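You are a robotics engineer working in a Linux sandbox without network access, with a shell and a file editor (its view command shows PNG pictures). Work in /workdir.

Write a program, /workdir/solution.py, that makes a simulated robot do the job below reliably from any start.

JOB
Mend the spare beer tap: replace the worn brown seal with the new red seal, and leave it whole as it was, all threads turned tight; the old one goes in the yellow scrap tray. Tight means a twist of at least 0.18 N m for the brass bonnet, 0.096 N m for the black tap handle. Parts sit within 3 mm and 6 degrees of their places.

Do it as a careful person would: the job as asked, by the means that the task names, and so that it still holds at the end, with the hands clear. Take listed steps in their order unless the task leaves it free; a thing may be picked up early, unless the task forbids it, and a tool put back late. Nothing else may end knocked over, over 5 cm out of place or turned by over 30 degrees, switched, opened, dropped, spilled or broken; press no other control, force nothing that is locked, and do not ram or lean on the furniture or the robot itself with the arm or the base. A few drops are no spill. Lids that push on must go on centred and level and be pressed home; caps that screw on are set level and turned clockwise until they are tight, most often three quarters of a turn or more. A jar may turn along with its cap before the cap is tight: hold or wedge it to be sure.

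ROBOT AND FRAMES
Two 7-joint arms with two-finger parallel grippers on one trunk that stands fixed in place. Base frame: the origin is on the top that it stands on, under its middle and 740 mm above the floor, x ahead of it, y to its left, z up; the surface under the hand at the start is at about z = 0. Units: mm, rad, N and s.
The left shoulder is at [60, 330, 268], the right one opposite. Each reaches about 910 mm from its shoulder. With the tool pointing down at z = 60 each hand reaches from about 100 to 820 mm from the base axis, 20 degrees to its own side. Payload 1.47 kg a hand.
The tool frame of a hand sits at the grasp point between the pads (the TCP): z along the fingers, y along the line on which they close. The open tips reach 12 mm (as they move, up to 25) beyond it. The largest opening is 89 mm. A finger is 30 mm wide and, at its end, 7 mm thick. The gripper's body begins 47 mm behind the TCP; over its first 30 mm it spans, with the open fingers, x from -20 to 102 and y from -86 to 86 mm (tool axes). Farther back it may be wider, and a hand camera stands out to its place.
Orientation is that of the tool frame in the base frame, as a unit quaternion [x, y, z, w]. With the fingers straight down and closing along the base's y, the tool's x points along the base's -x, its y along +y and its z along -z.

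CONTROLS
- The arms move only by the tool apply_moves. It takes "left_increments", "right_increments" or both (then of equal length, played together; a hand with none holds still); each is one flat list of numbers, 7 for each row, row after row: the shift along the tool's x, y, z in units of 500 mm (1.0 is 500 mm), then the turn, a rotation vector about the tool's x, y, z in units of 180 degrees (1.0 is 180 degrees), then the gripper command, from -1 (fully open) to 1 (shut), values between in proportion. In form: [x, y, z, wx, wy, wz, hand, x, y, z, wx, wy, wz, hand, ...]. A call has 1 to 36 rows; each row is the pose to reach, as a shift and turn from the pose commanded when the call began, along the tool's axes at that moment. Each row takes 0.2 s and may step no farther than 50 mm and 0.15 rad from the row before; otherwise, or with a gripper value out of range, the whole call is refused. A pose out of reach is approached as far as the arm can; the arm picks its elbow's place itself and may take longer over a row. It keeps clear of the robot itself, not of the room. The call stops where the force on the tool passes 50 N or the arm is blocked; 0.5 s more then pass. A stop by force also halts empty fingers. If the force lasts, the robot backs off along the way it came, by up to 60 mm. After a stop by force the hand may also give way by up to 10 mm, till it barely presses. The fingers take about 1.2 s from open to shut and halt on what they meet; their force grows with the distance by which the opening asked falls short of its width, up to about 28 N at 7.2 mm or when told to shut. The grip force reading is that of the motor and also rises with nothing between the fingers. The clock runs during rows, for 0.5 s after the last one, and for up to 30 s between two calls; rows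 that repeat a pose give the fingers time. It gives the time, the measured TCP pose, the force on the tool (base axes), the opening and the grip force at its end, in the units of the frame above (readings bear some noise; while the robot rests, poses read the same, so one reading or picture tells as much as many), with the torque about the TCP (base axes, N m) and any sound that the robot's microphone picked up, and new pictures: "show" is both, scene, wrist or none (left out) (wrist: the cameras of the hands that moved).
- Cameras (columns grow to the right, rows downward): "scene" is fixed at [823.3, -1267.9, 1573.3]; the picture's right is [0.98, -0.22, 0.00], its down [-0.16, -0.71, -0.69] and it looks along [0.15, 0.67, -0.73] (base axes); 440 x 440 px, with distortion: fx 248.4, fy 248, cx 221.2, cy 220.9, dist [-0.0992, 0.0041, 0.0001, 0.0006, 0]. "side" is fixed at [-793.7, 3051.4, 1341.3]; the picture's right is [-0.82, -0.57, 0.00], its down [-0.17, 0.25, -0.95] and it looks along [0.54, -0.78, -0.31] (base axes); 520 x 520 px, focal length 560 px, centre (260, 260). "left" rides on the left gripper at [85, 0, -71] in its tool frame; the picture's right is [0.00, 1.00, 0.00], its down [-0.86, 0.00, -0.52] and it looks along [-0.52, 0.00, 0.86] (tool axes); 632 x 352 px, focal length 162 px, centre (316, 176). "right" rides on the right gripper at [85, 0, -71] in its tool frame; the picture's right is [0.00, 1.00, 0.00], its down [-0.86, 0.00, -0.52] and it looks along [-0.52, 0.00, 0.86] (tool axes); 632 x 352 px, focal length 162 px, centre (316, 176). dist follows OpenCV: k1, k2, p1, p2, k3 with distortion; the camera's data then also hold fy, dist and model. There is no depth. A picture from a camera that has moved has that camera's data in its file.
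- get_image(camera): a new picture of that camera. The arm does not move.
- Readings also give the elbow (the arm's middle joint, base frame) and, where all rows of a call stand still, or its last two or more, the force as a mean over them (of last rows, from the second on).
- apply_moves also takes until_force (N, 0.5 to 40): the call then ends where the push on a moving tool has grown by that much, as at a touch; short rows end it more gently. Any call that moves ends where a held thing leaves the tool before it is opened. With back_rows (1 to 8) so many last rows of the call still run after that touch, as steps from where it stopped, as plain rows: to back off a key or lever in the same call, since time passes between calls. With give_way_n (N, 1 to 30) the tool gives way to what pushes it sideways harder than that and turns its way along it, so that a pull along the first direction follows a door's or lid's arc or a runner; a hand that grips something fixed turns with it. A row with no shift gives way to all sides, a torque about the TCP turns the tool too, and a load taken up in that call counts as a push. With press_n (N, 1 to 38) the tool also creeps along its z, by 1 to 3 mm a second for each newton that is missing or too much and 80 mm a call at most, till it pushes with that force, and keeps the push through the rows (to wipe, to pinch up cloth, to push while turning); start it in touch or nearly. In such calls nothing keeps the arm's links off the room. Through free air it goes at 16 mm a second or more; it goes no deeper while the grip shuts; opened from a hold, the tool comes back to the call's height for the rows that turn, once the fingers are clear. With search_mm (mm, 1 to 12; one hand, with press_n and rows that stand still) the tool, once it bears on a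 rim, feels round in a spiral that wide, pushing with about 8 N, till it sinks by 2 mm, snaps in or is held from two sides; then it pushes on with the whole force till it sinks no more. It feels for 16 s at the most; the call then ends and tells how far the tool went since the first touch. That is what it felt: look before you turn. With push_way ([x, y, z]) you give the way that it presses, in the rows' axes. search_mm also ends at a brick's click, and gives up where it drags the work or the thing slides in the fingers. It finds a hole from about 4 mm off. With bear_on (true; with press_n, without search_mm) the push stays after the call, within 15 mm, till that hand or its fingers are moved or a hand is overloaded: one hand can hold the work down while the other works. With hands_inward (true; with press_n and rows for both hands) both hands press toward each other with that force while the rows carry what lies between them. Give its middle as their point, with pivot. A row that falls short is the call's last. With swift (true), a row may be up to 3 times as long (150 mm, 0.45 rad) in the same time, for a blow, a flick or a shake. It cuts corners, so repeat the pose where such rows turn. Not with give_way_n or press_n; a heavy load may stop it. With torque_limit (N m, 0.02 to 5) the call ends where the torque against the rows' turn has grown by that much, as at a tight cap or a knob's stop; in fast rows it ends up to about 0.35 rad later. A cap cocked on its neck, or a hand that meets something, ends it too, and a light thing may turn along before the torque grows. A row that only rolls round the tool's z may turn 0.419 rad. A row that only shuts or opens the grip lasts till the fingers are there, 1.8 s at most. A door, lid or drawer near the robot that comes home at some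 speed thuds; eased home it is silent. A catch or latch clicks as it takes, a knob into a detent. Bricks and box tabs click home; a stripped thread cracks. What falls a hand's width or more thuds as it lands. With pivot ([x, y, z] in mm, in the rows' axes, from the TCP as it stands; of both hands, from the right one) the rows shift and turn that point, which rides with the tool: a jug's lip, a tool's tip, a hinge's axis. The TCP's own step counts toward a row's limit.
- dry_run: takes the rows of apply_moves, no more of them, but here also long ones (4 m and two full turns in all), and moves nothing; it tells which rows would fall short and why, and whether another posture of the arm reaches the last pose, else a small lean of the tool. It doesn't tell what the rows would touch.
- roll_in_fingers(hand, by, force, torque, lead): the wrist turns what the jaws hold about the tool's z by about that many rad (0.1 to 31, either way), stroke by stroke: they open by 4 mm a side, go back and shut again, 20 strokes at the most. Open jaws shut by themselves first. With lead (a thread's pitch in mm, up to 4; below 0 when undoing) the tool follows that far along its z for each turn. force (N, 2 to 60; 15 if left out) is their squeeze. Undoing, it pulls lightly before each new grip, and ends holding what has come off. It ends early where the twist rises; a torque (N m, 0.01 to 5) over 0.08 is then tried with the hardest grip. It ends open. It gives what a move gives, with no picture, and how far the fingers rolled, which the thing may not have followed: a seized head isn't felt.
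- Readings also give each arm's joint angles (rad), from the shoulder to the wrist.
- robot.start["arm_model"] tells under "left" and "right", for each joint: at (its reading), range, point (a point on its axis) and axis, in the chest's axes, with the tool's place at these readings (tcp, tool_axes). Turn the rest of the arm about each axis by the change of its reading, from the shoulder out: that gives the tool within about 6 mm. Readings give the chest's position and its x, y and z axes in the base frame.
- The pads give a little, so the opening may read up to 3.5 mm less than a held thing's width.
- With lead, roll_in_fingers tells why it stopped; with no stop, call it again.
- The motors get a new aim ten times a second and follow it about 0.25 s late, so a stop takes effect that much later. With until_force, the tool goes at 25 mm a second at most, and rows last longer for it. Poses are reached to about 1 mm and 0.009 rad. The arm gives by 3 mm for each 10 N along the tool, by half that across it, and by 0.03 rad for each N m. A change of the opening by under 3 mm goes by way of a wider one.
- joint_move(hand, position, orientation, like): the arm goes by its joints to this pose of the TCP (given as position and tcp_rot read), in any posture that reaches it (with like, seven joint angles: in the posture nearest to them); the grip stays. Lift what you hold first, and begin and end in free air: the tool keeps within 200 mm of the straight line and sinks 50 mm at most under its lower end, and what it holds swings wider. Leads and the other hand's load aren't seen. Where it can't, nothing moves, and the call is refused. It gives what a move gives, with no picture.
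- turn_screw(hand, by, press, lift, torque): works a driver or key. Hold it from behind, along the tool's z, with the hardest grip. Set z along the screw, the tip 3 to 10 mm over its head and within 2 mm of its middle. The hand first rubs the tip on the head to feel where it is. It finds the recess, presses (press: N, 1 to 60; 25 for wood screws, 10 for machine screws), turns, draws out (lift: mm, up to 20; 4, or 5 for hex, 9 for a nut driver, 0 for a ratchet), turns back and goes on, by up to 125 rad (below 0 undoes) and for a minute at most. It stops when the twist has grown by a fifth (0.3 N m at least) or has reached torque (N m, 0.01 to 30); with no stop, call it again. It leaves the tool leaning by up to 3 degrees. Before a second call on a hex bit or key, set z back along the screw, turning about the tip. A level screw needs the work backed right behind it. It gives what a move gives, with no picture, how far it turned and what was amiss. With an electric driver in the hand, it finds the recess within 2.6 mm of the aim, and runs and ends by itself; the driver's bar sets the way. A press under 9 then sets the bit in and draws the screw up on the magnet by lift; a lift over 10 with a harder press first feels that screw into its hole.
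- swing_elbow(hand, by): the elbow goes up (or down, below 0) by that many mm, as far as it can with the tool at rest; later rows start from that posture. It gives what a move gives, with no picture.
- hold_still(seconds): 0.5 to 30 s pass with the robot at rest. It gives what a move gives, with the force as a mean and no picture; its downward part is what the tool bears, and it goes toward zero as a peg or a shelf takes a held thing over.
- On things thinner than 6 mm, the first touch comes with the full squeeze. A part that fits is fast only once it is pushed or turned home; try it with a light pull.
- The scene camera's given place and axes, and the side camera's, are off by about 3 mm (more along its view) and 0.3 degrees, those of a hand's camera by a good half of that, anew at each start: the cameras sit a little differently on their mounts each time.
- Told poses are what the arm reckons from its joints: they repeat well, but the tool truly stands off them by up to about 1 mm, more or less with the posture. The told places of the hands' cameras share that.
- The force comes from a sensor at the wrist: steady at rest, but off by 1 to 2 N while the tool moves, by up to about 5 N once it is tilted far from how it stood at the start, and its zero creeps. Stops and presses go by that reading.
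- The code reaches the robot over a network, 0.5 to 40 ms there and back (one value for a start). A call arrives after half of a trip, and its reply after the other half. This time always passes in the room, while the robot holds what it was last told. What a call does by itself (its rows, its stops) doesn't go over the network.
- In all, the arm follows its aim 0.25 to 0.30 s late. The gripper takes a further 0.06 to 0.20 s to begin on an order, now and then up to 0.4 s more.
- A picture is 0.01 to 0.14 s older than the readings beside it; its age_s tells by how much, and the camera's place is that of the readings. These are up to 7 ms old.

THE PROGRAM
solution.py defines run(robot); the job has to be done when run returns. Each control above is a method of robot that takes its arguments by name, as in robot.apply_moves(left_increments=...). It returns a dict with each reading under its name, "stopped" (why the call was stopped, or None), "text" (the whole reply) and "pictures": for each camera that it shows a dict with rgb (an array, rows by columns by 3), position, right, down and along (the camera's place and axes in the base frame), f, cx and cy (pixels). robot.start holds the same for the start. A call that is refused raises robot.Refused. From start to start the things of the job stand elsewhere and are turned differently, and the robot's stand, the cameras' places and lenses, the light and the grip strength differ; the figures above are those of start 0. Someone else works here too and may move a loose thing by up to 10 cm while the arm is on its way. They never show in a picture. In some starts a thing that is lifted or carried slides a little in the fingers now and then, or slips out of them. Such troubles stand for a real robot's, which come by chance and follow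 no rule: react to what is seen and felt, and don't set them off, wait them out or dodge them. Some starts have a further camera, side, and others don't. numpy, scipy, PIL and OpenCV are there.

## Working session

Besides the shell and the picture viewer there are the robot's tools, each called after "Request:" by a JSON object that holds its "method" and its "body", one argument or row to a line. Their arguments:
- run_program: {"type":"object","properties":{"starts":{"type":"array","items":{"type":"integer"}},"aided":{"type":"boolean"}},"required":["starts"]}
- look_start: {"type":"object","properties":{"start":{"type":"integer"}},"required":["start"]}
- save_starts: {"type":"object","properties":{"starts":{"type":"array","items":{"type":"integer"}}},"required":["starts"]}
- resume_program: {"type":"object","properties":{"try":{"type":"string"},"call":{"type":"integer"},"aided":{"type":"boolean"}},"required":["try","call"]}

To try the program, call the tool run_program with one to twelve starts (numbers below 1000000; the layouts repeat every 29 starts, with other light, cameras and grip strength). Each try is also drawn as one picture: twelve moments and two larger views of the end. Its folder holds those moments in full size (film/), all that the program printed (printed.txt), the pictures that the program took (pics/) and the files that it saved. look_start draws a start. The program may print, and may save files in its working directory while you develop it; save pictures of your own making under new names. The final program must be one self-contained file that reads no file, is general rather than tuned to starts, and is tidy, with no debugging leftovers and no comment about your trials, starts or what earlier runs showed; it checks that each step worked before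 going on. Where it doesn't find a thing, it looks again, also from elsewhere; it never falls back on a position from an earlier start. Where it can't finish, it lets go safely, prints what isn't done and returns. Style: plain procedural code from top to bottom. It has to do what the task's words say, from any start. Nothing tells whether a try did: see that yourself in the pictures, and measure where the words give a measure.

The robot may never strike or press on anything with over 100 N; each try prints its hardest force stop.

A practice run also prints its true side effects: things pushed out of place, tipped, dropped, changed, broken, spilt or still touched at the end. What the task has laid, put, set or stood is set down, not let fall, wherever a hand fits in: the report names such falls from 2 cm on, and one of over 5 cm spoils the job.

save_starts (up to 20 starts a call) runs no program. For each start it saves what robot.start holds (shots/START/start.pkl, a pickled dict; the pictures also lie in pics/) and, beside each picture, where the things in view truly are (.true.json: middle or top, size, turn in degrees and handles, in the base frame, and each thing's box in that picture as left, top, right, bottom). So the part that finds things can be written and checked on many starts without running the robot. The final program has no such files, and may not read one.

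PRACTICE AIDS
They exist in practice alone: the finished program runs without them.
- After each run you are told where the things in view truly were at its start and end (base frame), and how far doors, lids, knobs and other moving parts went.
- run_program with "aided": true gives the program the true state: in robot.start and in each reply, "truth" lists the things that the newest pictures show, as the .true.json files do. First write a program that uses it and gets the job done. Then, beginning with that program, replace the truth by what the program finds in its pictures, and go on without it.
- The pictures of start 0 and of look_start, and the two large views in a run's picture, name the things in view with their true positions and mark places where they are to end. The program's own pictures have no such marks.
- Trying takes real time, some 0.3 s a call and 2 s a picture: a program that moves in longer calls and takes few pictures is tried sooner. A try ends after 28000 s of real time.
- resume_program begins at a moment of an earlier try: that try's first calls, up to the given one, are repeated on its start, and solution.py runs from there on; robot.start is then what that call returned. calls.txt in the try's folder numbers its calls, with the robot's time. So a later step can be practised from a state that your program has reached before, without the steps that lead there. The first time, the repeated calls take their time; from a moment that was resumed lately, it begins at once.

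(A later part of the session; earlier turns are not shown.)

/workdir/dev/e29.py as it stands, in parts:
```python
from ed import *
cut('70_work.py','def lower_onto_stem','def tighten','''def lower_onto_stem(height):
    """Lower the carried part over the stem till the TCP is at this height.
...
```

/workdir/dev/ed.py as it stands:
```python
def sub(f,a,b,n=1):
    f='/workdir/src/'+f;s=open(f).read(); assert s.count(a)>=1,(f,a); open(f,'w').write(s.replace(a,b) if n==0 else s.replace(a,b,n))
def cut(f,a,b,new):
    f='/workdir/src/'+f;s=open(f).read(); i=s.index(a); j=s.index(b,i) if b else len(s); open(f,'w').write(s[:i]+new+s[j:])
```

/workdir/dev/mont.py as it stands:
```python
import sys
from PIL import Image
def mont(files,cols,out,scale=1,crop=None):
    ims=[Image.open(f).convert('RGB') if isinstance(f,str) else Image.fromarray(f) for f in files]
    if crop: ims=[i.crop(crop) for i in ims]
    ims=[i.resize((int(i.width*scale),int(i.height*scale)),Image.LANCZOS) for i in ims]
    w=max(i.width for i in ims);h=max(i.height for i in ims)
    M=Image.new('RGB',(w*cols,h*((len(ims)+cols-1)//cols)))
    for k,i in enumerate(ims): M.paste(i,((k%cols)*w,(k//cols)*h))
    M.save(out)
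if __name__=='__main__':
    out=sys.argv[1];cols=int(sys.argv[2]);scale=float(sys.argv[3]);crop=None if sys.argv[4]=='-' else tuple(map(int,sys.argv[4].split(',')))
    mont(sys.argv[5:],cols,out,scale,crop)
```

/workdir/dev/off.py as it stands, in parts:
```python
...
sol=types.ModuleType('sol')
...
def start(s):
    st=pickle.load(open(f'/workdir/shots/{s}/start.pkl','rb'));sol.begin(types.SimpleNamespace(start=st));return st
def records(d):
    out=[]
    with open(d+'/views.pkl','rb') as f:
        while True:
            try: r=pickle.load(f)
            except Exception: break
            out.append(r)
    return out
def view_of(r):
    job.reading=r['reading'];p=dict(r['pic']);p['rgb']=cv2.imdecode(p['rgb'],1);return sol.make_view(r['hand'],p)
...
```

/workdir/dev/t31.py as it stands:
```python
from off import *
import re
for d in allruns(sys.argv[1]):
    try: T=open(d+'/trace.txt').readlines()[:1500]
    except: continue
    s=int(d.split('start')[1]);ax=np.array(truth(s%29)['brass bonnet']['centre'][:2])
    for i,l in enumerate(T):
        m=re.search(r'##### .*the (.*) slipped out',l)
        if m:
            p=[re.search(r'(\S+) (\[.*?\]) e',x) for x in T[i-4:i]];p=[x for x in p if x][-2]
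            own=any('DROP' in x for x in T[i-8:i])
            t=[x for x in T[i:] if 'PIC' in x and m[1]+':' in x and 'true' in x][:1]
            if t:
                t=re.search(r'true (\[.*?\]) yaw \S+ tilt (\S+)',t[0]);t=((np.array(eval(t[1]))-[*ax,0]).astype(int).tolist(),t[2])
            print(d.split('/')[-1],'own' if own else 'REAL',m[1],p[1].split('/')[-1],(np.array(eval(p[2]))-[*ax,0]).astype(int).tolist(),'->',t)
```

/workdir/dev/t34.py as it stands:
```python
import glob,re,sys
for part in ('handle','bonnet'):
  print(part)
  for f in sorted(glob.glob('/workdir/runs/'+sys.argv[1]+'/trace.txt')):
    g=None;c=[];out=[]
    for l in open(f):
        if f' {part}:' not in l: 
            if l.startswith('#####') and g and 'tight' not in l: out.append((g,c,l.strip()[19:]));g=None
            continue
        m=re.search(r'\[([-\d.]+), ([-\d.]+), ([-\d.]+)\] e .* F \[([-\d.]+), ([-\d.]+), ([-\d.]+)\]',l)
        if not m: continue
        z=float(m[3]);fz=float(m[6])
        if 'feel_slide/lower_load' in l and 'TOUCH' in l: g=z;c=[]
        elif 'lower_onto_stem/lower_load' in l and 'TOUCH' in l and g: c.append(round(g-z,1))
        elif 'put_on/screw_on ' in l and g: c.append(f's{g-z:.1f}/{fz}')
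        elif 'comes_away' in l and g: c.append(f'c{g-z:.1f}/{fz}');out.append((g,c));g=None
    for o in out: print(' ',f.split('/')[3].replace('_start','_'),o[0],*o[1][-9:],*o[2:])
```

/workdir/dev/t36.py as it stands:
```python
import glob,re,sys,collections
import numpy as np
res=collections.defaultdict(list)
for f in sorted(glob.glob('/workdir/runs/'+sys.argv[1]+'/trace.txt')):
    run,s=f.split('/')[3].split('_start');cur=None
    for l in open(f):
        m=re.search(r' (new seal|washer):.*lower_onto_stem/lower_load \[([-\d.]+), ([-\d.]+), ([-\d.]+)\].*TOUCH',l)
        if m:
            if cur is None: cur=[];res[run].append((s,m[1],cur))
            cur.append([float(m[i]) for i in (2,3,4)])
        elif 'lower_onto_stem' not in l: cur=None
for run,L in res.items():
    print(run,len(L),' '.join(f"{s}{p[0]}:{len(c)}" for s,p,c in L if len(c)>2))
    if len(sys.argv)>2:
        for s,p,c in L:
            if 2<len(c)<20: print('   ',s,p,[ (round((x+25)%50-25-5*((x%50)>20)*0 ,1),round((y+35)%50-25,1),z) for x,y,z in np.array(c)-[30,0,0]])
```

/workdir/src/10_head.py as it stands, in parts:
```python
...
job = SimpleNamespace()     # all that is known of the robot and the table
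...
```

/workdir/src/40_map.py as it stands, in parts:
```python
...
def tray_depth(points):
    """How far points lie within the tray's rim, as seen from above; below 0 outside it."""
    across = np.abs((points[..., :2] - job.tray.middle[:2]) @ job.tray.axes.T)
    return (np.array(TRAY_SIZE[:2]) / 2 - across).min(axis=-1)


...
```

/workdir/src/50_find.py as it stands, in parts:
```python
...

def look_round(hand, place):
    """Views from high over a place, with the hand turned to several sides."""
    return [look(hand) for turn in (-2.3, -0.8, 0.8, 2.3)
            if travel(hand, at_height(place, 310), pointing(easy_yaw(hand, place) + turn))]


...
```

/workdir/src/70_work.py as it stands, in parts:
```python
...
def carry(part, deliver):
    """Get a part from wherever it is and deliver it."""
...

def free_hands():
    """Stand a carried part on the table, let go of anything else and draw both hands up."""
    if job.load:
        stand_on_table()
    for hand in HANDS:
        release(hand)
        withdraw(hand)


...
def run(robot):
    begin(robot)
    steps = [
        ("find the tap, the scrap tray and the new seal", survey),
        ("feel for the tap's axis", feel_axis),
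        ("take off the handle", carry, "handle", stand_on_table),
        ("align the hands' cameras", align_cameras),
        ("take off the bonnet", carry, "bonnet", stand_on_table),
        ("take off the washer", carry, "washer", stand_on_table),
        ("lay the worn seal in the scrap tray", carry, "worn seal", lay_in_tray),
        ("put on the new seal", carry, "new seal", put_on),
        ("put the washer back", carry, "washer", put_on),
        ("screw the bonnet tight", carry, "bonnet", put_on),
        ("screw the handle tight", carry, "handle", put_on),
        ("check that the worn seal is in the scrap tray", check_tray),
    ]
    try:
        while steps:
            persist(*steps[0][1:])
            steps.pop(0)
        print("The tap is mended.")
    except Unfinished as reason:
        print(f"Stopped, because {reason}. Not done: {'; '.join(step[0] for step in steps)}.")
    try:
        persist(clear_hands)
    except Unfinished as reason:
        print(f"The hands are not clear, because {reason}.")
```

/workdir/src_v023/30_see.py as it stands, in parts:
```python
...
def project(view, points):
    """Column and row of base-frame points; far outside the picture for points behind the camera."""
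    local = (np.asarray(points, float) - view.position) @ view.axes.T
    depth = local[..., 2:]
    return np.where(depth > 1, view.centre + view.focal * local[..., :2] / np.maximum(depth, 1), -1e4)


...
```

Request:
{"method": "run_program", "body": {
  "starts": [105,109,110,111,112,113,114,115,116,117,118,119],
  "aided": true
}}

```text
start 105: the program ran to its end; ended at 853 s after 471 calls; force stops 0; side effects: none; picture: runs/025_start105/film.png
truly, at the start (base frame, mm): new red seal middle [269.0, 27.0, 4.0], turned 20.0 degrees; brass bonnet middle [330.0, -110.0, 114.0], turned -90.0 degrees; black tap handle middle [330.0, -110.0, 186.0], turned -90.0 degrees; scrap tray top [199.0, -88.0, 4.0], turned 82.0 degrees; brass salt holder middle [230.0, 195.0, 18.0], turned -90.0 degrees; yellow scrap tray middle [199.0, -88.0, 13.0], turned 82.0 degrees; long black stem middle [230.0, 270.0, 23.0], turned -90.0 degrees; egg carrier middle [380.0, 260.0, 9.0], turned -90.0 degrees
truly, at the end (base frame, mm): brass bonnet middle [330.0, -110.0, 114.0], turned -152.0 degrees; black tap handle middle [330.0, -110.0, 186.0], turned -33.0 degrees; worn brown seal middle [202.0, -90.0, 8.0], turned 90.0 degrees; scrap tray top [199.0, -89.0, 4.0], turned 82.0 degrees; clear globe middle [230.0, -710.0, 46.0], turned -90.0 degrees; blue salt shaker middle [230.0, 605.0, 32.0], turned -90.0 degrees; silver top ring middle [40.0, -710.0, 6.0], turned -90.0 degrees; red vendor lid middle [230.0, -885.0, 16.0], turned -90.0 degrees; pulp egg flat middle [320.0, 730.0, 9.0], turned -90.0 degrees; peanut vendor leaflet middle [459.0, -800.0, 133.0], turned -90.0 degrees; boiled egg middle [388.0, 696.0, 35.0], turned -90.0 degrees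; black gasket middle [40.0, -885.0, 4.0], turned -90.0 degrees
Trying again: the bonnet slipped out of the fingers.
Trying again: the bonnet does not stand upright yet.
Trying again: the bonnet does not stand upright yet.
The bonnet is tight: it bore 0.44 N m.
The handle is tight: it bore 0.33 N m.
The tap is mended.

start 109: the program ran to its end; ended at 692 s after 401 calls; force stops 0; side effects: none; picture: runs/025_start109/film.png
truly, at the start (base frame, mm): new red seal middle [135.0, -4.0, 4.0], turned -6.0 degrees; brass bonnet middle [280.0, -60.0, 114.0], turned -90.0 degrees; black tap handle middle [280.0, -60.0, 186.0], turned -90.0 degrees; scrap tray top [314.0, 107.0, 4.0], turned 175.0 degrees
truly, at the end (base frame, mm): brass bonnet middle [280.0, -60.0, 114.0], turned -51.0 degrees; black tap handle middle [280.0, -60.0, 186.0], turned -31.0 degrees; worn brown seal middle [312.0, 109.0, 8.0], turned -176.0 degrees; scrap tray top [314.0, 107.0, 4.0], turned 175.0 degrees; clear globe middle [180.0, -660.0, 46.0], turned -90.0 degrees; blue salt shaker middle [180.0, 655.0, 32.0], turned -90.0 degrees; red vendor lid middle [180.0, -835.0, 16.0], turned -90.0 degrees; peanut vendor leaflet middle [409.0, -750.0, 133.0], turned -90.0 degrees; boiled egg middle [338.0, 746.0, 35.0], turned -90.0 degrees; pulp egg flat middle [270.0, 780.0, 9.0], turned -90.0 degrees; silver top ring middle [-10.0, -660.0, 6.0], turned -90.0 degrees; black gasket middle [-10.0, -835.0, 4.0], turned -90.0 degrees
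The bonnet is tight: it bore 0.39 N m.
The handle is tight: it bore 0.21 N m.
The tap is mended.

start 110: the program ran to its end; ended at 742 s after 437 calls; force stops 0; side effects: none; picture: runs/025_start110/film.png
truly, at the start (base frame, mm): new red seal middle [318.0, 114.0, 4.0], turned 108.0 degrees; brass bonnet middle [330.0, 40.0, 114.0], turned -90.0 degrees; black tap handle middle [330.0, 40.0, 186.0], turned -90.0 degrees; scrap tray top [472.0, 205.0, 4.0], turned -89.0 degrees; beer tap leaflet middle [569.0, -145.0, 133.0], turned -87.0 degrees
truly, at the end (base frame, mm): brass bonnet middle [330.0, 40.0, 114.0], turned -44.0 degrees; black tap handle middle [330.0, 40.0, 186.0], turned -31.0 degrees; worn brown seal middle [474.0, 204.0, 8.0], turned -92.0 degrees; scrap tray top [472.0, 205.0, 4.0], turned -89.0 degrees; blue salt shaker middle [230.0, 755.0, 32.0], turned -90.0 degrees; red vendor lid middle [230.0, -735.0, 16.0], turned -90.0 degrees; clear globe middle [230.0, -560.0, 46.0], turned -90.0 degrees; black gasket middle [40.0, -735.0, 4.0], turned -90.0 degrees; boiled egg middle [388.0, 846.0, 35.0], turned -90.0 degrees; peanut vendor leaflet middle [459.0, -650.0, 133.0], turned -90.0 degrees; pulp egg flat middle [320.0, 880.0, 9.0], turned -90.0 degrees
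The bonnet is tight: it bore 0.38 N m.
The handle is tight: it bore 0.23 N m.
The tap is mended.

start 111: the program ran to its end; ended at 806 s after 462 calls; force stops 0; side effects: none; picture: runs/025_start111/film.png
truly, at the start (base frame, mm): new red seal middle [446.0, 2.0, 4.0], turned -149.0 degrees; brass bonnet middle [330.0, -110.0, 114.0], turned -90.0 degrees; black tap handle middle [330.0, -110.0, 186.0], turned -90.0 degrees; scrap tray top [167.0, -42.0, 4.0], turned -71.0 degrees
truly, at the end (base frame, mm): brass bonnet middle [330.0, -110.0, 114.0], turned -79.0 degrees; black tap handle middle [330.0, -110.0, 186.0], turned -34.0 degrees; worn brown seal middle [169.0, -43.0, 8.0], turned 120.0 degrees; scrap tray top [167.0, -42.0, 4.0], turned -71.0 degrees; clear globe middle [230.0, -710.0, 46.0], turned -90.0 degrees; blue salt shaker middle [230.0, 605.0, 32.0], turned -90.0 degrees; silver top ring middle [40.0, -710.0, 6.0], turned -90.0 degrees; red vendor lid middle [230.0, -885.0, 16.0], turned -90.0 degrees; pulp egg flat middle [320.0, 730.0, 9.0], turned -90.0 degrees; peanut vendor leaflet middle [459.0, -800.0, 133.0], turned -90.0 degrees; black gasket middle [40.0, -885.0, 4.0], turned -90.0 degrees
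Trying again: the bonnet slipped out of the fingers.
Trying again: the bonnet slipped out of the fingers.
The bonnet is tight: it bore 0.37 N m.
The handle is tight: it bore 0.20 N m.
The tap is mended.

start 112: the program ran to its end; ended at 787 s after 444 calls; force stops 0; side effects: none; picture: runs/025_start112/film.png
truly, at the start (base frame, mm): new red seal middle [326.0, 2.0, 4.0], turned -50.0 degrees; brass bonnet middle [280.0, 90.0, 114.0], turned -90.0 degrees; black tap handle middle [280.0, 90.0, 186.0], turned -90.0 degrees; scrap tray top [250.0, 269.0, 4.0], turned -96.0 degrees
truly, at the end (base frame, mm): new red seal middle [280.0, 90.0, 112.0], turned -18.0 degrees; white lever washer middle [280.0, 90.0, 120.0], turned -106.0 degrees; brass bonnet middle [280.0, 90.0, 114.0], turned -48.0 degrees; black tap handle middle [280.0, 90.0, 186.0], turned 30.0 degrees; scrap tray top [251.0, 269.0, 4.0], turned -96.0 degrees; blue salt shaker middle [180.0, 805.0, 32.0], turned -90.0 degrees; red vendor lid middle [180.0, -685.0, 16.0], turned -90.0 degrees; egg stand foot middle [300.0, 670.0, 65.0], turned -90.0 degrees; peanut vendor leaflet middle [409.0, -600.0, 133.0], turned -90.0 degrees; clear globe middle [180.0, -510.0, 46.0], turned -90.0 degrees; boiled egg middle [338.0, 896.0, 35.0], turned -90.0 degrees; black gasket middle [-10.0, -685.0, 4.0], turned -90.0 degrees; pulp egg flat middle [270.0, 930.0, 9.0], turned -90.0 degrees
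Trying again: the new seal needs a better grip for the tap.
Trying again: the new seal does not lie as it was last seen.
The bonnet is tight: it bore 0.40 N m.
The handle is tight: it bore 0.36 N m.
The tap is mended.

start 113: the program ran to its end; ended at 693 s after 380 calls; force stops 0; side effects: none; picture: runs/025_start113/film.png
truly, at the start (base frame, mm): new red seal middle [121.0, 86.0, 4.0], turned -145.0 degrees; brass bonnet middle [280.0, -110.0, 114.0], turned -90.0 degrees; black tap handle middle [280.0, -110.0, 186.0], turned -90.0 degrees; scrap tray top [269.0, 61.0, 4.0], turned 130.0 degrees; yellow scrap tray middle [269.0, 61.0, 13.0], turned 130.0 degrees; beer tap leaflet middle [471.0, -311.0, 133.0], turned -103.0 degrees; brass salt holder middle [180.0, 195.0, 18.0], turned -90.0 degrees; egg carrier middle [330.0, 260.0, 9.0], turned -90.0 degrees
truly, at the end (base frame, mm): new red seal middle [280.0, -111.0, 112.0], turned 140.0 degrees; brass bonnet middle [280.0, -110.0, 114.0], turned -43.0 degrees; black tap handle middle [280.0, -110.0, 186.0], turned -30.0 degrees; scrap tray top [269.0, 61.0, 4.0], turned 130.0 degrees; clear globe middle [180.0, -710.0, 46.0], turned -90.0 degrees; blue salt shaker middle [180.0, 605.0, 32.0], turned -90.0 degrees; peanut vendor leaflet middle [409.0, -800.0, 133.0], turned -90.0 degrees; boiled egg middle [338.0, 696.0, 35.0], turned -90.0 degrees; pulp egg flat middle [270.0, 730.0, 9.0], turned -90.0 degrees; red vendor lid middle [180.0, -885.0, 16.0], turned -90.0 degrees; silver top ring middle [-10.0, -710.0, 6.0], turned -90.0 degrees
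The bonnet is tight: it bore 0.39 N m.
The handle is tight: it bore 0.39 N m.
The tap is mended.

start 114: the program ran to its end; ended at 692 s after 385 calls; force stops 0; side effects: none; picture: runs/025_start114/film.png
truly, at the start (base frame, mm): new red seal middle [268.0, 199.0, 4.0], turned -101.0 degrees; brass bonnet middle [330.0, -10.0, 114.0], turned -90.0 degrees; black tap handle middle [330.0, -10.0, 186.0], turned -90.0 degrees; scrap tray top [266.0, 70.0, 4.0], turned -77.0 degrees; yellow scrap tray middle [266.0, 70.0, 13.0], turned -77.0 degrees; brass salt holder middle [230.0, 295.0, 18.0], turned -90.0 degrees
truly, at the end (base frame, mm): brass bonnet middle [330.0, -10.0, 114.0], turned -44.0 degrees; black tap handle middle [330.0, -10.0, 186.0], turned -31.0 degrees; scrap tray top [266.0, 70.0, 4.0], turned -77.0 degrees; clear globe middle [230.0, -610.0, 46.0], turned -90.0 degrees; red vendor lid middle [230.0, -785.0, 16.0], turned -90.0 degrees; black gasket middle [40.0, -785.0, 4.0], turned -90.0 degrees; silver top ring middle [40.0, -610.0, 6.0], turned -90.0 degrees; pulp egg flat middle [320.0, 830.0, 9.0], turned -90.0 degrees; peanut vendor leaflet middle [459.0, -700.0, 133.0], turned -90.0 degrees
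The bonnet is tight: it bore 0.37 N m.
The handle is tight: it bore 0.37 N m.
The tap is mended.

start 115: the program ran to its end; ended at 787 s after 450 calls; force stops 0; side effects: none; picture: runs/025_start115/film.png
truly, at the start (base frame, mm): new red seal middle [233.0, 117.0, 4.0], turned 135.0 degrees; brass bonnet middle [330.0, -110.0, 114.0], turned -90.0 degrees; black tap handle middle [330.0, -110.0, 186.0], turned -90.0 degrees; scrap tray top [339.0, 37.0, 4.0], turned 156.0 degrees; peg board middle [260.0, -285.0, 10.0], turned -90.0 degrees; beer tap leaflet middle [570.0, -334.0, 133.0], turned -100.0 degrees
truly, at the end (base frame, mm): new red seal middle [330.0, -111.0, 112.0], turned 60.0 degrees; brass bonnet middle [330.0, -110.0, 114.0], turned -44.0 degrees; black tap handle middle [330.0, -110.0, 186.0], turned -31.0 degrees; scrap tray top [339.0, 37.0, 4.0], turned 156.0 degrees; clear globe middle [230.0, -710.0, 46.0], turned -90.0 degrees; blue salt shaker middle [230.0, 605.0, 32.0], turned -90.0 degrees; silver top ring middle [40.0, -710.0, 6.0], turned -90.0 degrees; red vendor lid middle [230.0, -885.0, 16.0], turned -90.0 degrees; pulp egg flat middle [320.0, 730.0, 9.0], turned -90.0 degrees; peanut vendor leaflet middle [459.0, -800.0, 133.0], turned -90.0 degrees; boiled egg middle [388.0, 696.0, 35.0], turned -90.0 degrees; black gasket middle [40.0, -885.0, 4.0], turned -90.0 degrees
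Trying again: the washer slipped out of the fingers.
The bonnet is tight: it bore 0.43 N m.
The handle is tight: it bore 0.35 N m.
The tap is mended.

start 116: the program ran to its end; ended at 712 s after 417 calls; force stops 0; side effects: none; picture: runs/025_start116/film.png
truly, at the start (base frame, mm): new red seal middle [410.0, 71.0, 4.0], turned 17.0 degrees; brass bonnet middle [330.0, -110.0, 114.0], turned -90.0 degrees; black tap handle middle [330.0, -110.0, 186.0], turned -90.0 degrees; scrap tray top [186.0, -85.0, 4.0], turned -86.0 degrees
truly, at the end (base frame, mm): brass bonnet middle [330.0, -110.0, 114.0], turned -50.0 degrees; black tap handle middle [330.0, -110.0, 186.0], turned -32.0 degrees; worn brown seal middle [181.0, -83.0, 8.0], turned 91.0 degrees; scrap tray top [186.0, -85.0, 4.0], turned -86.0 degrees; clear globe middle [230.0, -710.0, 46.0], turned -90.0 degrees; blue salt shaker middle [230.0, 605.0, 32.0], turned -90.0 degrees; silver top ring middle [40.0, -710.0, 6.0], turned -90.0 degrees; red vendor lid middle [230.0, -885.0, 16.0], turned -90.0 degrees; pulp egg flat middle [320.0, 730.0, 9.0], turned -90.0 degrees; peanut vendor leaflet middle [459.0, -800.0, 133.0], turned -90.0 degrees; boiled egg middle [388.0, 696.0, 35.0], turned -90.0 degrees; black gasket middle [40.0, -885.0, 4.0], turned -90.0 degrees
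The bonnet is tight: it bore 0.44 N m.
The handle is tight: it bore 0.31 N m.
The tap is mended.

start 117: the program ran to its end; ended at 876 s after 496 calls; force stops 0; side effects: none; picture: runs/025_start117/film.png
truly, at the start (base frame, mm): new red seal middle [328.0, 114.0, 4.0], turned 89.0 degrees; brass bonnet middle [330.0, -110.0, 114.0], turned -90.0 degrees; black tap handle middle [330.0, -110.0, 186.0], turned -90.0 degrees; scrap tray top [476.0, 43.0, 4.0], turned -66.0 degrees; yellow scrap tray middle [476.0, 43.0, 13.0], turned -66.0 degrees
truly, at the end (base frame, mm): brass bonnet middle [330.0, -110.0, 114.0], turned -38.0 degrees; black tap handle middle [330.0, -110.0, 186.0], turned -34.0 degrees; worn brown seal middle [477.0, 46.0, 8.0], turned -99.0 degrees; scrap tray top [476.0, 42.0, 4.0], turned -66.0 degrees; clear globe middle [230.0, -710.0, 46.0], turned -90.0 degrees; silver top ring middle [40.0, -710.0, 6.0], turned -90.0 degrees; red vendor lid middle [230.0, -885.0, 16.0], turned -90.0 degrees; pulp egg flat middle [320.0, 730.0, 9.0], turned -90.0 degrees; peanut vendor leaflet middle [459.0, -800.0, 133.0], turned -90.0 degrees; boiled egg middle [388.0, 696.0, 35.0], turned -90.0 degrees; black gasket middle [40.0, -885.0, 4.0], turned -90.0 degrees
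Trying again: the washer slipped out of the fingers.
Trying again: the washer is not to be seen where it was.
Trying again: the washer slipped out of the fingers.
The bonnet is tight: it bore 0.42 N m.
The handle is tight: it bore 0.37 N m.
The tap is mended.

start 118: the program ran to its end; ended at 690 s after 398 calls; force stops 0; side effects: none; picture: runs/025_start118/film.png
truly, at the start (base frame, mm): new red seal middle [394.0, 39.0, 4.0], turned 112.0 degrees; brass bonnet middle [280.0, -60.0, 114.0], turned -90.0 degrees; black tap handle middle [280.0, -60.0, 186.0], turned -90.0 degrees; scrap tray top [223.0, 78.0, 4.0], turned -56.0 degrees
truly, at the end (base frame, mm): brass bonnet middle [280.0, -60.0, 114.0], turned -50.0 degrees; black tap handle middle [280.0, -60.0, 186.0], turned -31.0 degrees; worn brown seal middle [226.0, 77.0, 8.0], turned -61.0 degrees; scrap tray top [223.0, 78.0, 4.0], turned -56.0 degrees; clear globe middle [180.0, -660.0, 46.0], turned -90.0 degrees; blue salt shaker middle [180.0, 655.0, 32.0], turned -90.0 degrees; red vendor lid middle [180.0, -835.0, 16.0], turned -90.0 degrees; peanut vendor leaflet middle [409.0, -750.0, 133.0], turned -90.0 degrees; boiled egg middle [338.0, 746.0, 35.0], turned -90.0 degrees; pulp egg flat middle [270.0, 780.0, 9.0], turned -90.0 degrees; silver top ring middle [-10.0, -660.0, 6.0], turned -90.0 degrees; black gasket middle [-10.0, -835.0, 4.0], turned -90.0 degrees
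The bonnet is tight: it bore 0.42 N m.
The handle is tight: it bore 0.25 N m.
The tap is mended.

start 119: the program ran to its end; ended at 834 s after 461 calls; force stops 0; side effects: none; picture: runs/025_start119/film.png
truly, at the start (base frame, mm): new red seal middle [247.0, 132.0, 4.0], turned 33.0 degrees; brass bonnet middle [330.0, 40.0, 114.0], turned -90.0 degrees; black tap handle middle [330.0, 40.0, 186.0], turned -90.0 degrees; scrap tray top [396.0, 200.0, 4.0], turned 104.0 degrees
truly, at the end (base frame, mm): brass bonnet middle [330.0, 40.0, 114.0], turned -50.0 degrees; black tap handle middle [330.0, 40.0, 186.0], turned -29.0 degrees; worn brown seal middle [402.0, 197.0, 8.0], turned -76.0 degrees; scrap tray top [397.0, 200.0, 4.0], turned 104.0 degrees; blue salt shaker middle [230.0, 755.0, 32.0], turned -90.0 degrees; red vendor lid middle [230.0, -735.0, 16.0], turned -90.0 degrees; clear globe middle [230.0, -560.0, 46.0], turned -90.0 degrees; black gasket middle [40.0, -735.0, 4.0], turned -90.0 degrees; peanut vendor leaflet middle [459.0, -650.0, 133.0], turned -90.0 degrees; pulp egg flat middle [320.0, 880.0, 9.0], turned -90.0 degrees
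Trying again: the washer slipped out of the fingers.
Trying again: the washer does not lie as it was last seen.
Trying again: the washer does not stand upright yet.
The bonnet is tight: it bore 0.44 N m.
The handle is tight: it bore 0.45 N m.
The tap is mended.
```

```bash
cd /workdir; cp -r src src_v025; python3 dev/t36.py '025*' v | sed 's/np.float64//g; s/[()]//g' | cut -c1-330; python3 dev/t34.py '025*' | grep -E " [0-9.]+ [-0-9.]+ [-0-9.]+ [-0-9.]+ s"; cd dev; python3 t31.py '02[345]_*' | cut -c1-200; cd ..; for s in 117 119; do grep -E "SPOT washer|#####" runs/025_start$s/trace.txt | sed 's/array//g' | cut -c1-140; done
```

```text
025 24 109w:3 110n:12 116n:5 118w:3 119w:3
    109 washer [0.0, -0.2, 162.5, 0.0, -0.5, 162.7, -0.5, -0.7, 142.4]
    110 new seal [0.3, -0.3, 162.3, 0.5, -0.4, 162.3, 0.4, -0.5, 162.3, 0.5, -0.6, 162.2, 0.2, 0.4, 162.5, 0.0, 0.2, 162.3, 1.2, -0.3, 163.0, 1.0, -0.4, 162.9, 0.0, -1.8, 162.3, -0.1, -1.6, 162.4, -0.7, -0.8, 161.9, -0.8, -0.9, 134.1]
    116 new seal [-0.4, 0.3, 162.4, -0.6, 0.2, 162.9, -1.9, 0.3, 162.6, -1.8, 0.2, 162.6, -1.0, 1.3, 134.6]
    118 washer [-0.1, -0.4, 162.9, -0.1, -0.6, 162.8, -0.4, -0.7, 142.8]
    119 washer [0.2, -0.5, 162.8, 0.2, -0.4, 145.5, 0.1, -0.5, 142.9]
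  025_110 225.2 1.6 1.3 1.7 1.6 5.0 s5.0/1.8 s6.1/3.5 s6.1/1.8 c6.1/-6.5
  025_111 226.2 2.2 2.5 1.2 1.0 5.1 s5.1/1.6 s6.2/2.0 s6.2/-0.3 c6.2/-5.2
  025_117 226.2 2.2 1.9 0.7 1.3 5.0 s5.0/2.3 s6.1/1.8 s6.1/0.2 c6.1/-5.0
  025_119 224.8 1.9 1.2 1.5 0.8 4.9 s4.9/2.7 s6.0/2.8 s6.0/0.6 c6.0/-5.1
023_start87 REAL bonnet draw_out [-1, 0, 180] -> ([160, 121, 79], '0')
023_start94 REAL new seal joint_move [-117, -67, 300] -> ([-59, 24, 4], '0')
023_start95 REAL new seal joint_move [-140, -40, 290] -> ([-143, -47, 4], '0')
024_start97 REAL washer lower_load [-160, -59, 34] -> ([-160, -59, 4], '0')
025_start105 REAL bonnet joint_move [-6, 191, 300] -> ([-40, 128, 15], '172')
025_start111 REAL bonnet set_down [220, 81, 50] -> ([220, 81, 14], '0')
025_start111 REAL bonnet withdraw [220, 81, 291] -> ([215, 80, 14], '0')
025_start115 REAL washer joint_move [6, -10, 290] -> ([21, -258, 4], '0')
025_start117 REAL washer withdraw [-1, 0, 289] -> ([41, -60, 4], '0')
025_start117 REAL washer set_down [16, -110, 60] -> ([18, -107, 4], '180')
025_start119 REAL washer joint_move [-160, -60, 290] -> ([-88, -47, 10], '90')
##### Trying again: the washer slipped out of the fingers.
   SPOT washer None true ([330.0, -110.0, 120.0], 0)
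   SPOT washer (([ 372.22, -169.18,    4.  ]), ([0., 0., 1.])) true ([371.0, -170.0, 4.0], 0)
   SPOT washer None true ([371.0, -170.0, 4.0], 0)
##### Trying again: the washer is not to be seen where it was.
   SPOT washer None true ([371.0, -170.0, 4.0], 0)
   SPOT washer (([ 372.09, -169.44,    4.  ]), ([0., 0., 1.])) true ([371.0, -170.0, 4.0], 0)
   SPOT washer (([ 370.98, -170.14,    4.  ]), ([0., 0., 1.])) true ([371.0, -170.0, 4.0], 0)
   SPOT washer (([ 370.9 , -169.77,    4.  ]), ([0., 0., 1.])) true ([371.0, -170.0, 4.0], 0)
##### Trying again: the washer slipped out of the fingers.
   SPOT washer None true ([342.0, -232.0, 56.0], 15)
   SPOT washer (([ 348.17, -215.97,    4.  ]), ([0., 0., 1.])) true ([348.0, -217.0, 4.0], 180)
   SPOT washer (([ 346.26, -215.87,    4.  ]), ([0., 0., 1.])) true ([348.0, -217.0, 4.0], 180)
   SPOT washer (([ 345.86, -216.76,    4.  ]), ([0., 0., 1.])) true ([348.0, -217.0, 4.0], 180)
   SPOT washer (([ 349.  , -209.17,    4.  ]), ([0., 0., 1.])) true ([350.0, -210.0, 63.0], 180)
   SPOT washer (([ 348.93, -209.25,    4.  ]), ([0., 0., 1.])) true ([350.0, -210.0, 63.0], 180)
   SPOT washer (([ 348.81, -209.93,    4.  ]), ([0., 0., 1.])) true ([350.0, -210.0, 63.0], 180)
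##### The bonnet is tight: it bore 0.42 N m.
##### The handle is tight: it bore 0.37 N m.
##### The tap is mended.
##### Trying again: the washer slipped out of the fingers.
   SPOT washer None true None
   SPOT washer (([241.77,  -7.67,  11.  ]), ([-0.87,  0.5 ,  0.  ])) true ([242.0, -7.0, 10.0], 90)
   SPOT washer (([241.42,  -7.28,  11.  ]), ([ 0.87, -0.5 ,  0.  ])) true ([242.0, -7.0, 10.0], 90)
##### Trying again: the washer does not lie as it was last seen.
   SPOT washer (([242.38,  -7.41,  11.  ]), ([ 0.87, -0.5 ,  0.  ])) true ([242.0, -7.0, 10.0], 90)
   SPOT washer (([242.38,  -7.74,  11.  ]), ([ 0.87, -0.5 ,  0.  ])) true ([242.0, -7.0, 10.0], 90)
   SPOT washer (([170.26, -20.03,  11.  ]), ([0.26, 0.97, 0.  ])) true ([170.0, -19.0, 10.0], 90)
##### Trying again: the washer does not stand upright yet.
   SPOT washer (([170.22, -19.89,  11.  ]), ([0.26, 0.97, 0.  ])) true ([170.0, -19.0, 10.0], 90)
   SPOT washer (([170.53, -19.23,  11.  ]), ([0.26, 0.97, 0.  ])) true ([170.0, -19.0, 10.0], 90)
   SPOT washer (([173.26, -19.96,   4.  ]), ([0., 0., 1.])) true ([173.0, -19.0, 4.0], 0)
   SPOT washer (([173.46, -19.93,   4.  ]), ([0., 0., 1.])) true ([173.0, -19.0, 4.0], 0)
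   SPOT washer (([173.01, -19.57,   4.  ]), ([0., 0., 1.])) true ([173.0, -19.0, 4.0], 0)
##### The bonnet is tight: it bore 0.44 N m.
##### The handle is tight: it bore 0.45 N m.
##### The tap is mended.
```

```bash
cd /workdir/dev; python3 - <<'EOF'
from off import *
R=records('/workdir/runs/025_start117')
start(117%29)
ims=[]
for r in R:
    t=r['truth'].get('washer')
    if r['part']=='washer' and t and 'pick_up' in r['names'] and 'look_round' not in r['names']:
        v=view_of(r);c=sol.project(v,t['centre']).astype(int)
        im=cv2.copyMakeBorder(v.rgb,80,80,80,80,0)[c[1]+55:c[1]+105,c[0]+55:c[0]+105]
        im=cv2.resize(im,None,fx=5,fy=5,interpolation=cv2.INTER_CUBIC);cv2.putText(im,f"{r['n']} tilt {t['tilt']}",(4,16),0,.5,(255,0,0));ims.append(im)
print(len(ims))
ims+=[ims[0]*0]*(8-len(ims))
cv2.imwrite('/workdir/view/w117.png',np.vstack([np.hstack(ims[:4]),np.hstack(ims[4:8])])[...,::-1])
EOF
```

```text
5
```

View /workdir/view/w117.png

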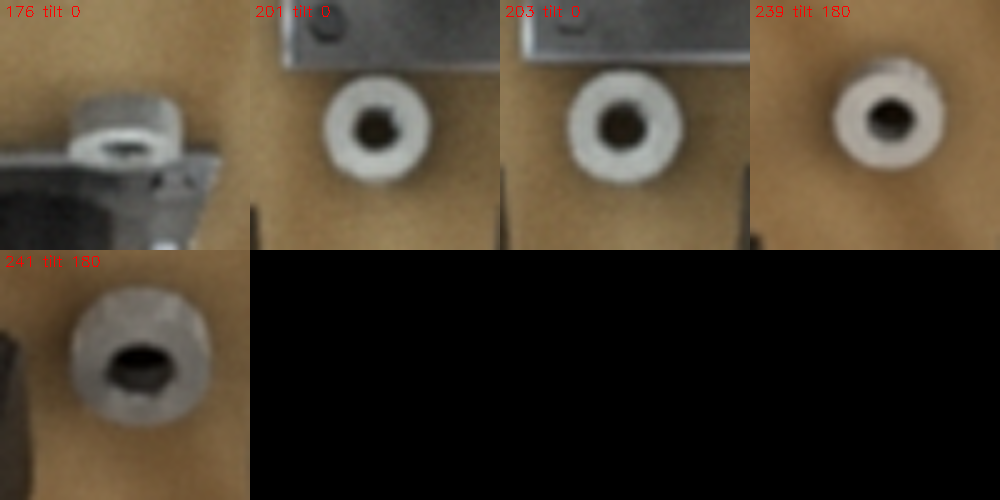

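```bash
cd /workdir/dev; cat > e30.py <<'EOF'
from ed import *
sub('70_work.py','def free_hands','''def scrap_worn_seal():
    """Lay the worn seal in the scrap tray, unless it is in there already and the fingers cannot get at it."""
    if not any(part == "worn seal" and tray_depth(place) > 5 for part, place in job.misses):
        carry("worn seal", lay_in_tray)


def free_hands''')
sub('70_work.py','carry, "worn seal", lay_in_tray),','scrap_worn_seal),')
EOF
python3 e30.py; cd ..; dev/mk.sh dev
```

```text
1545 solution.py
```

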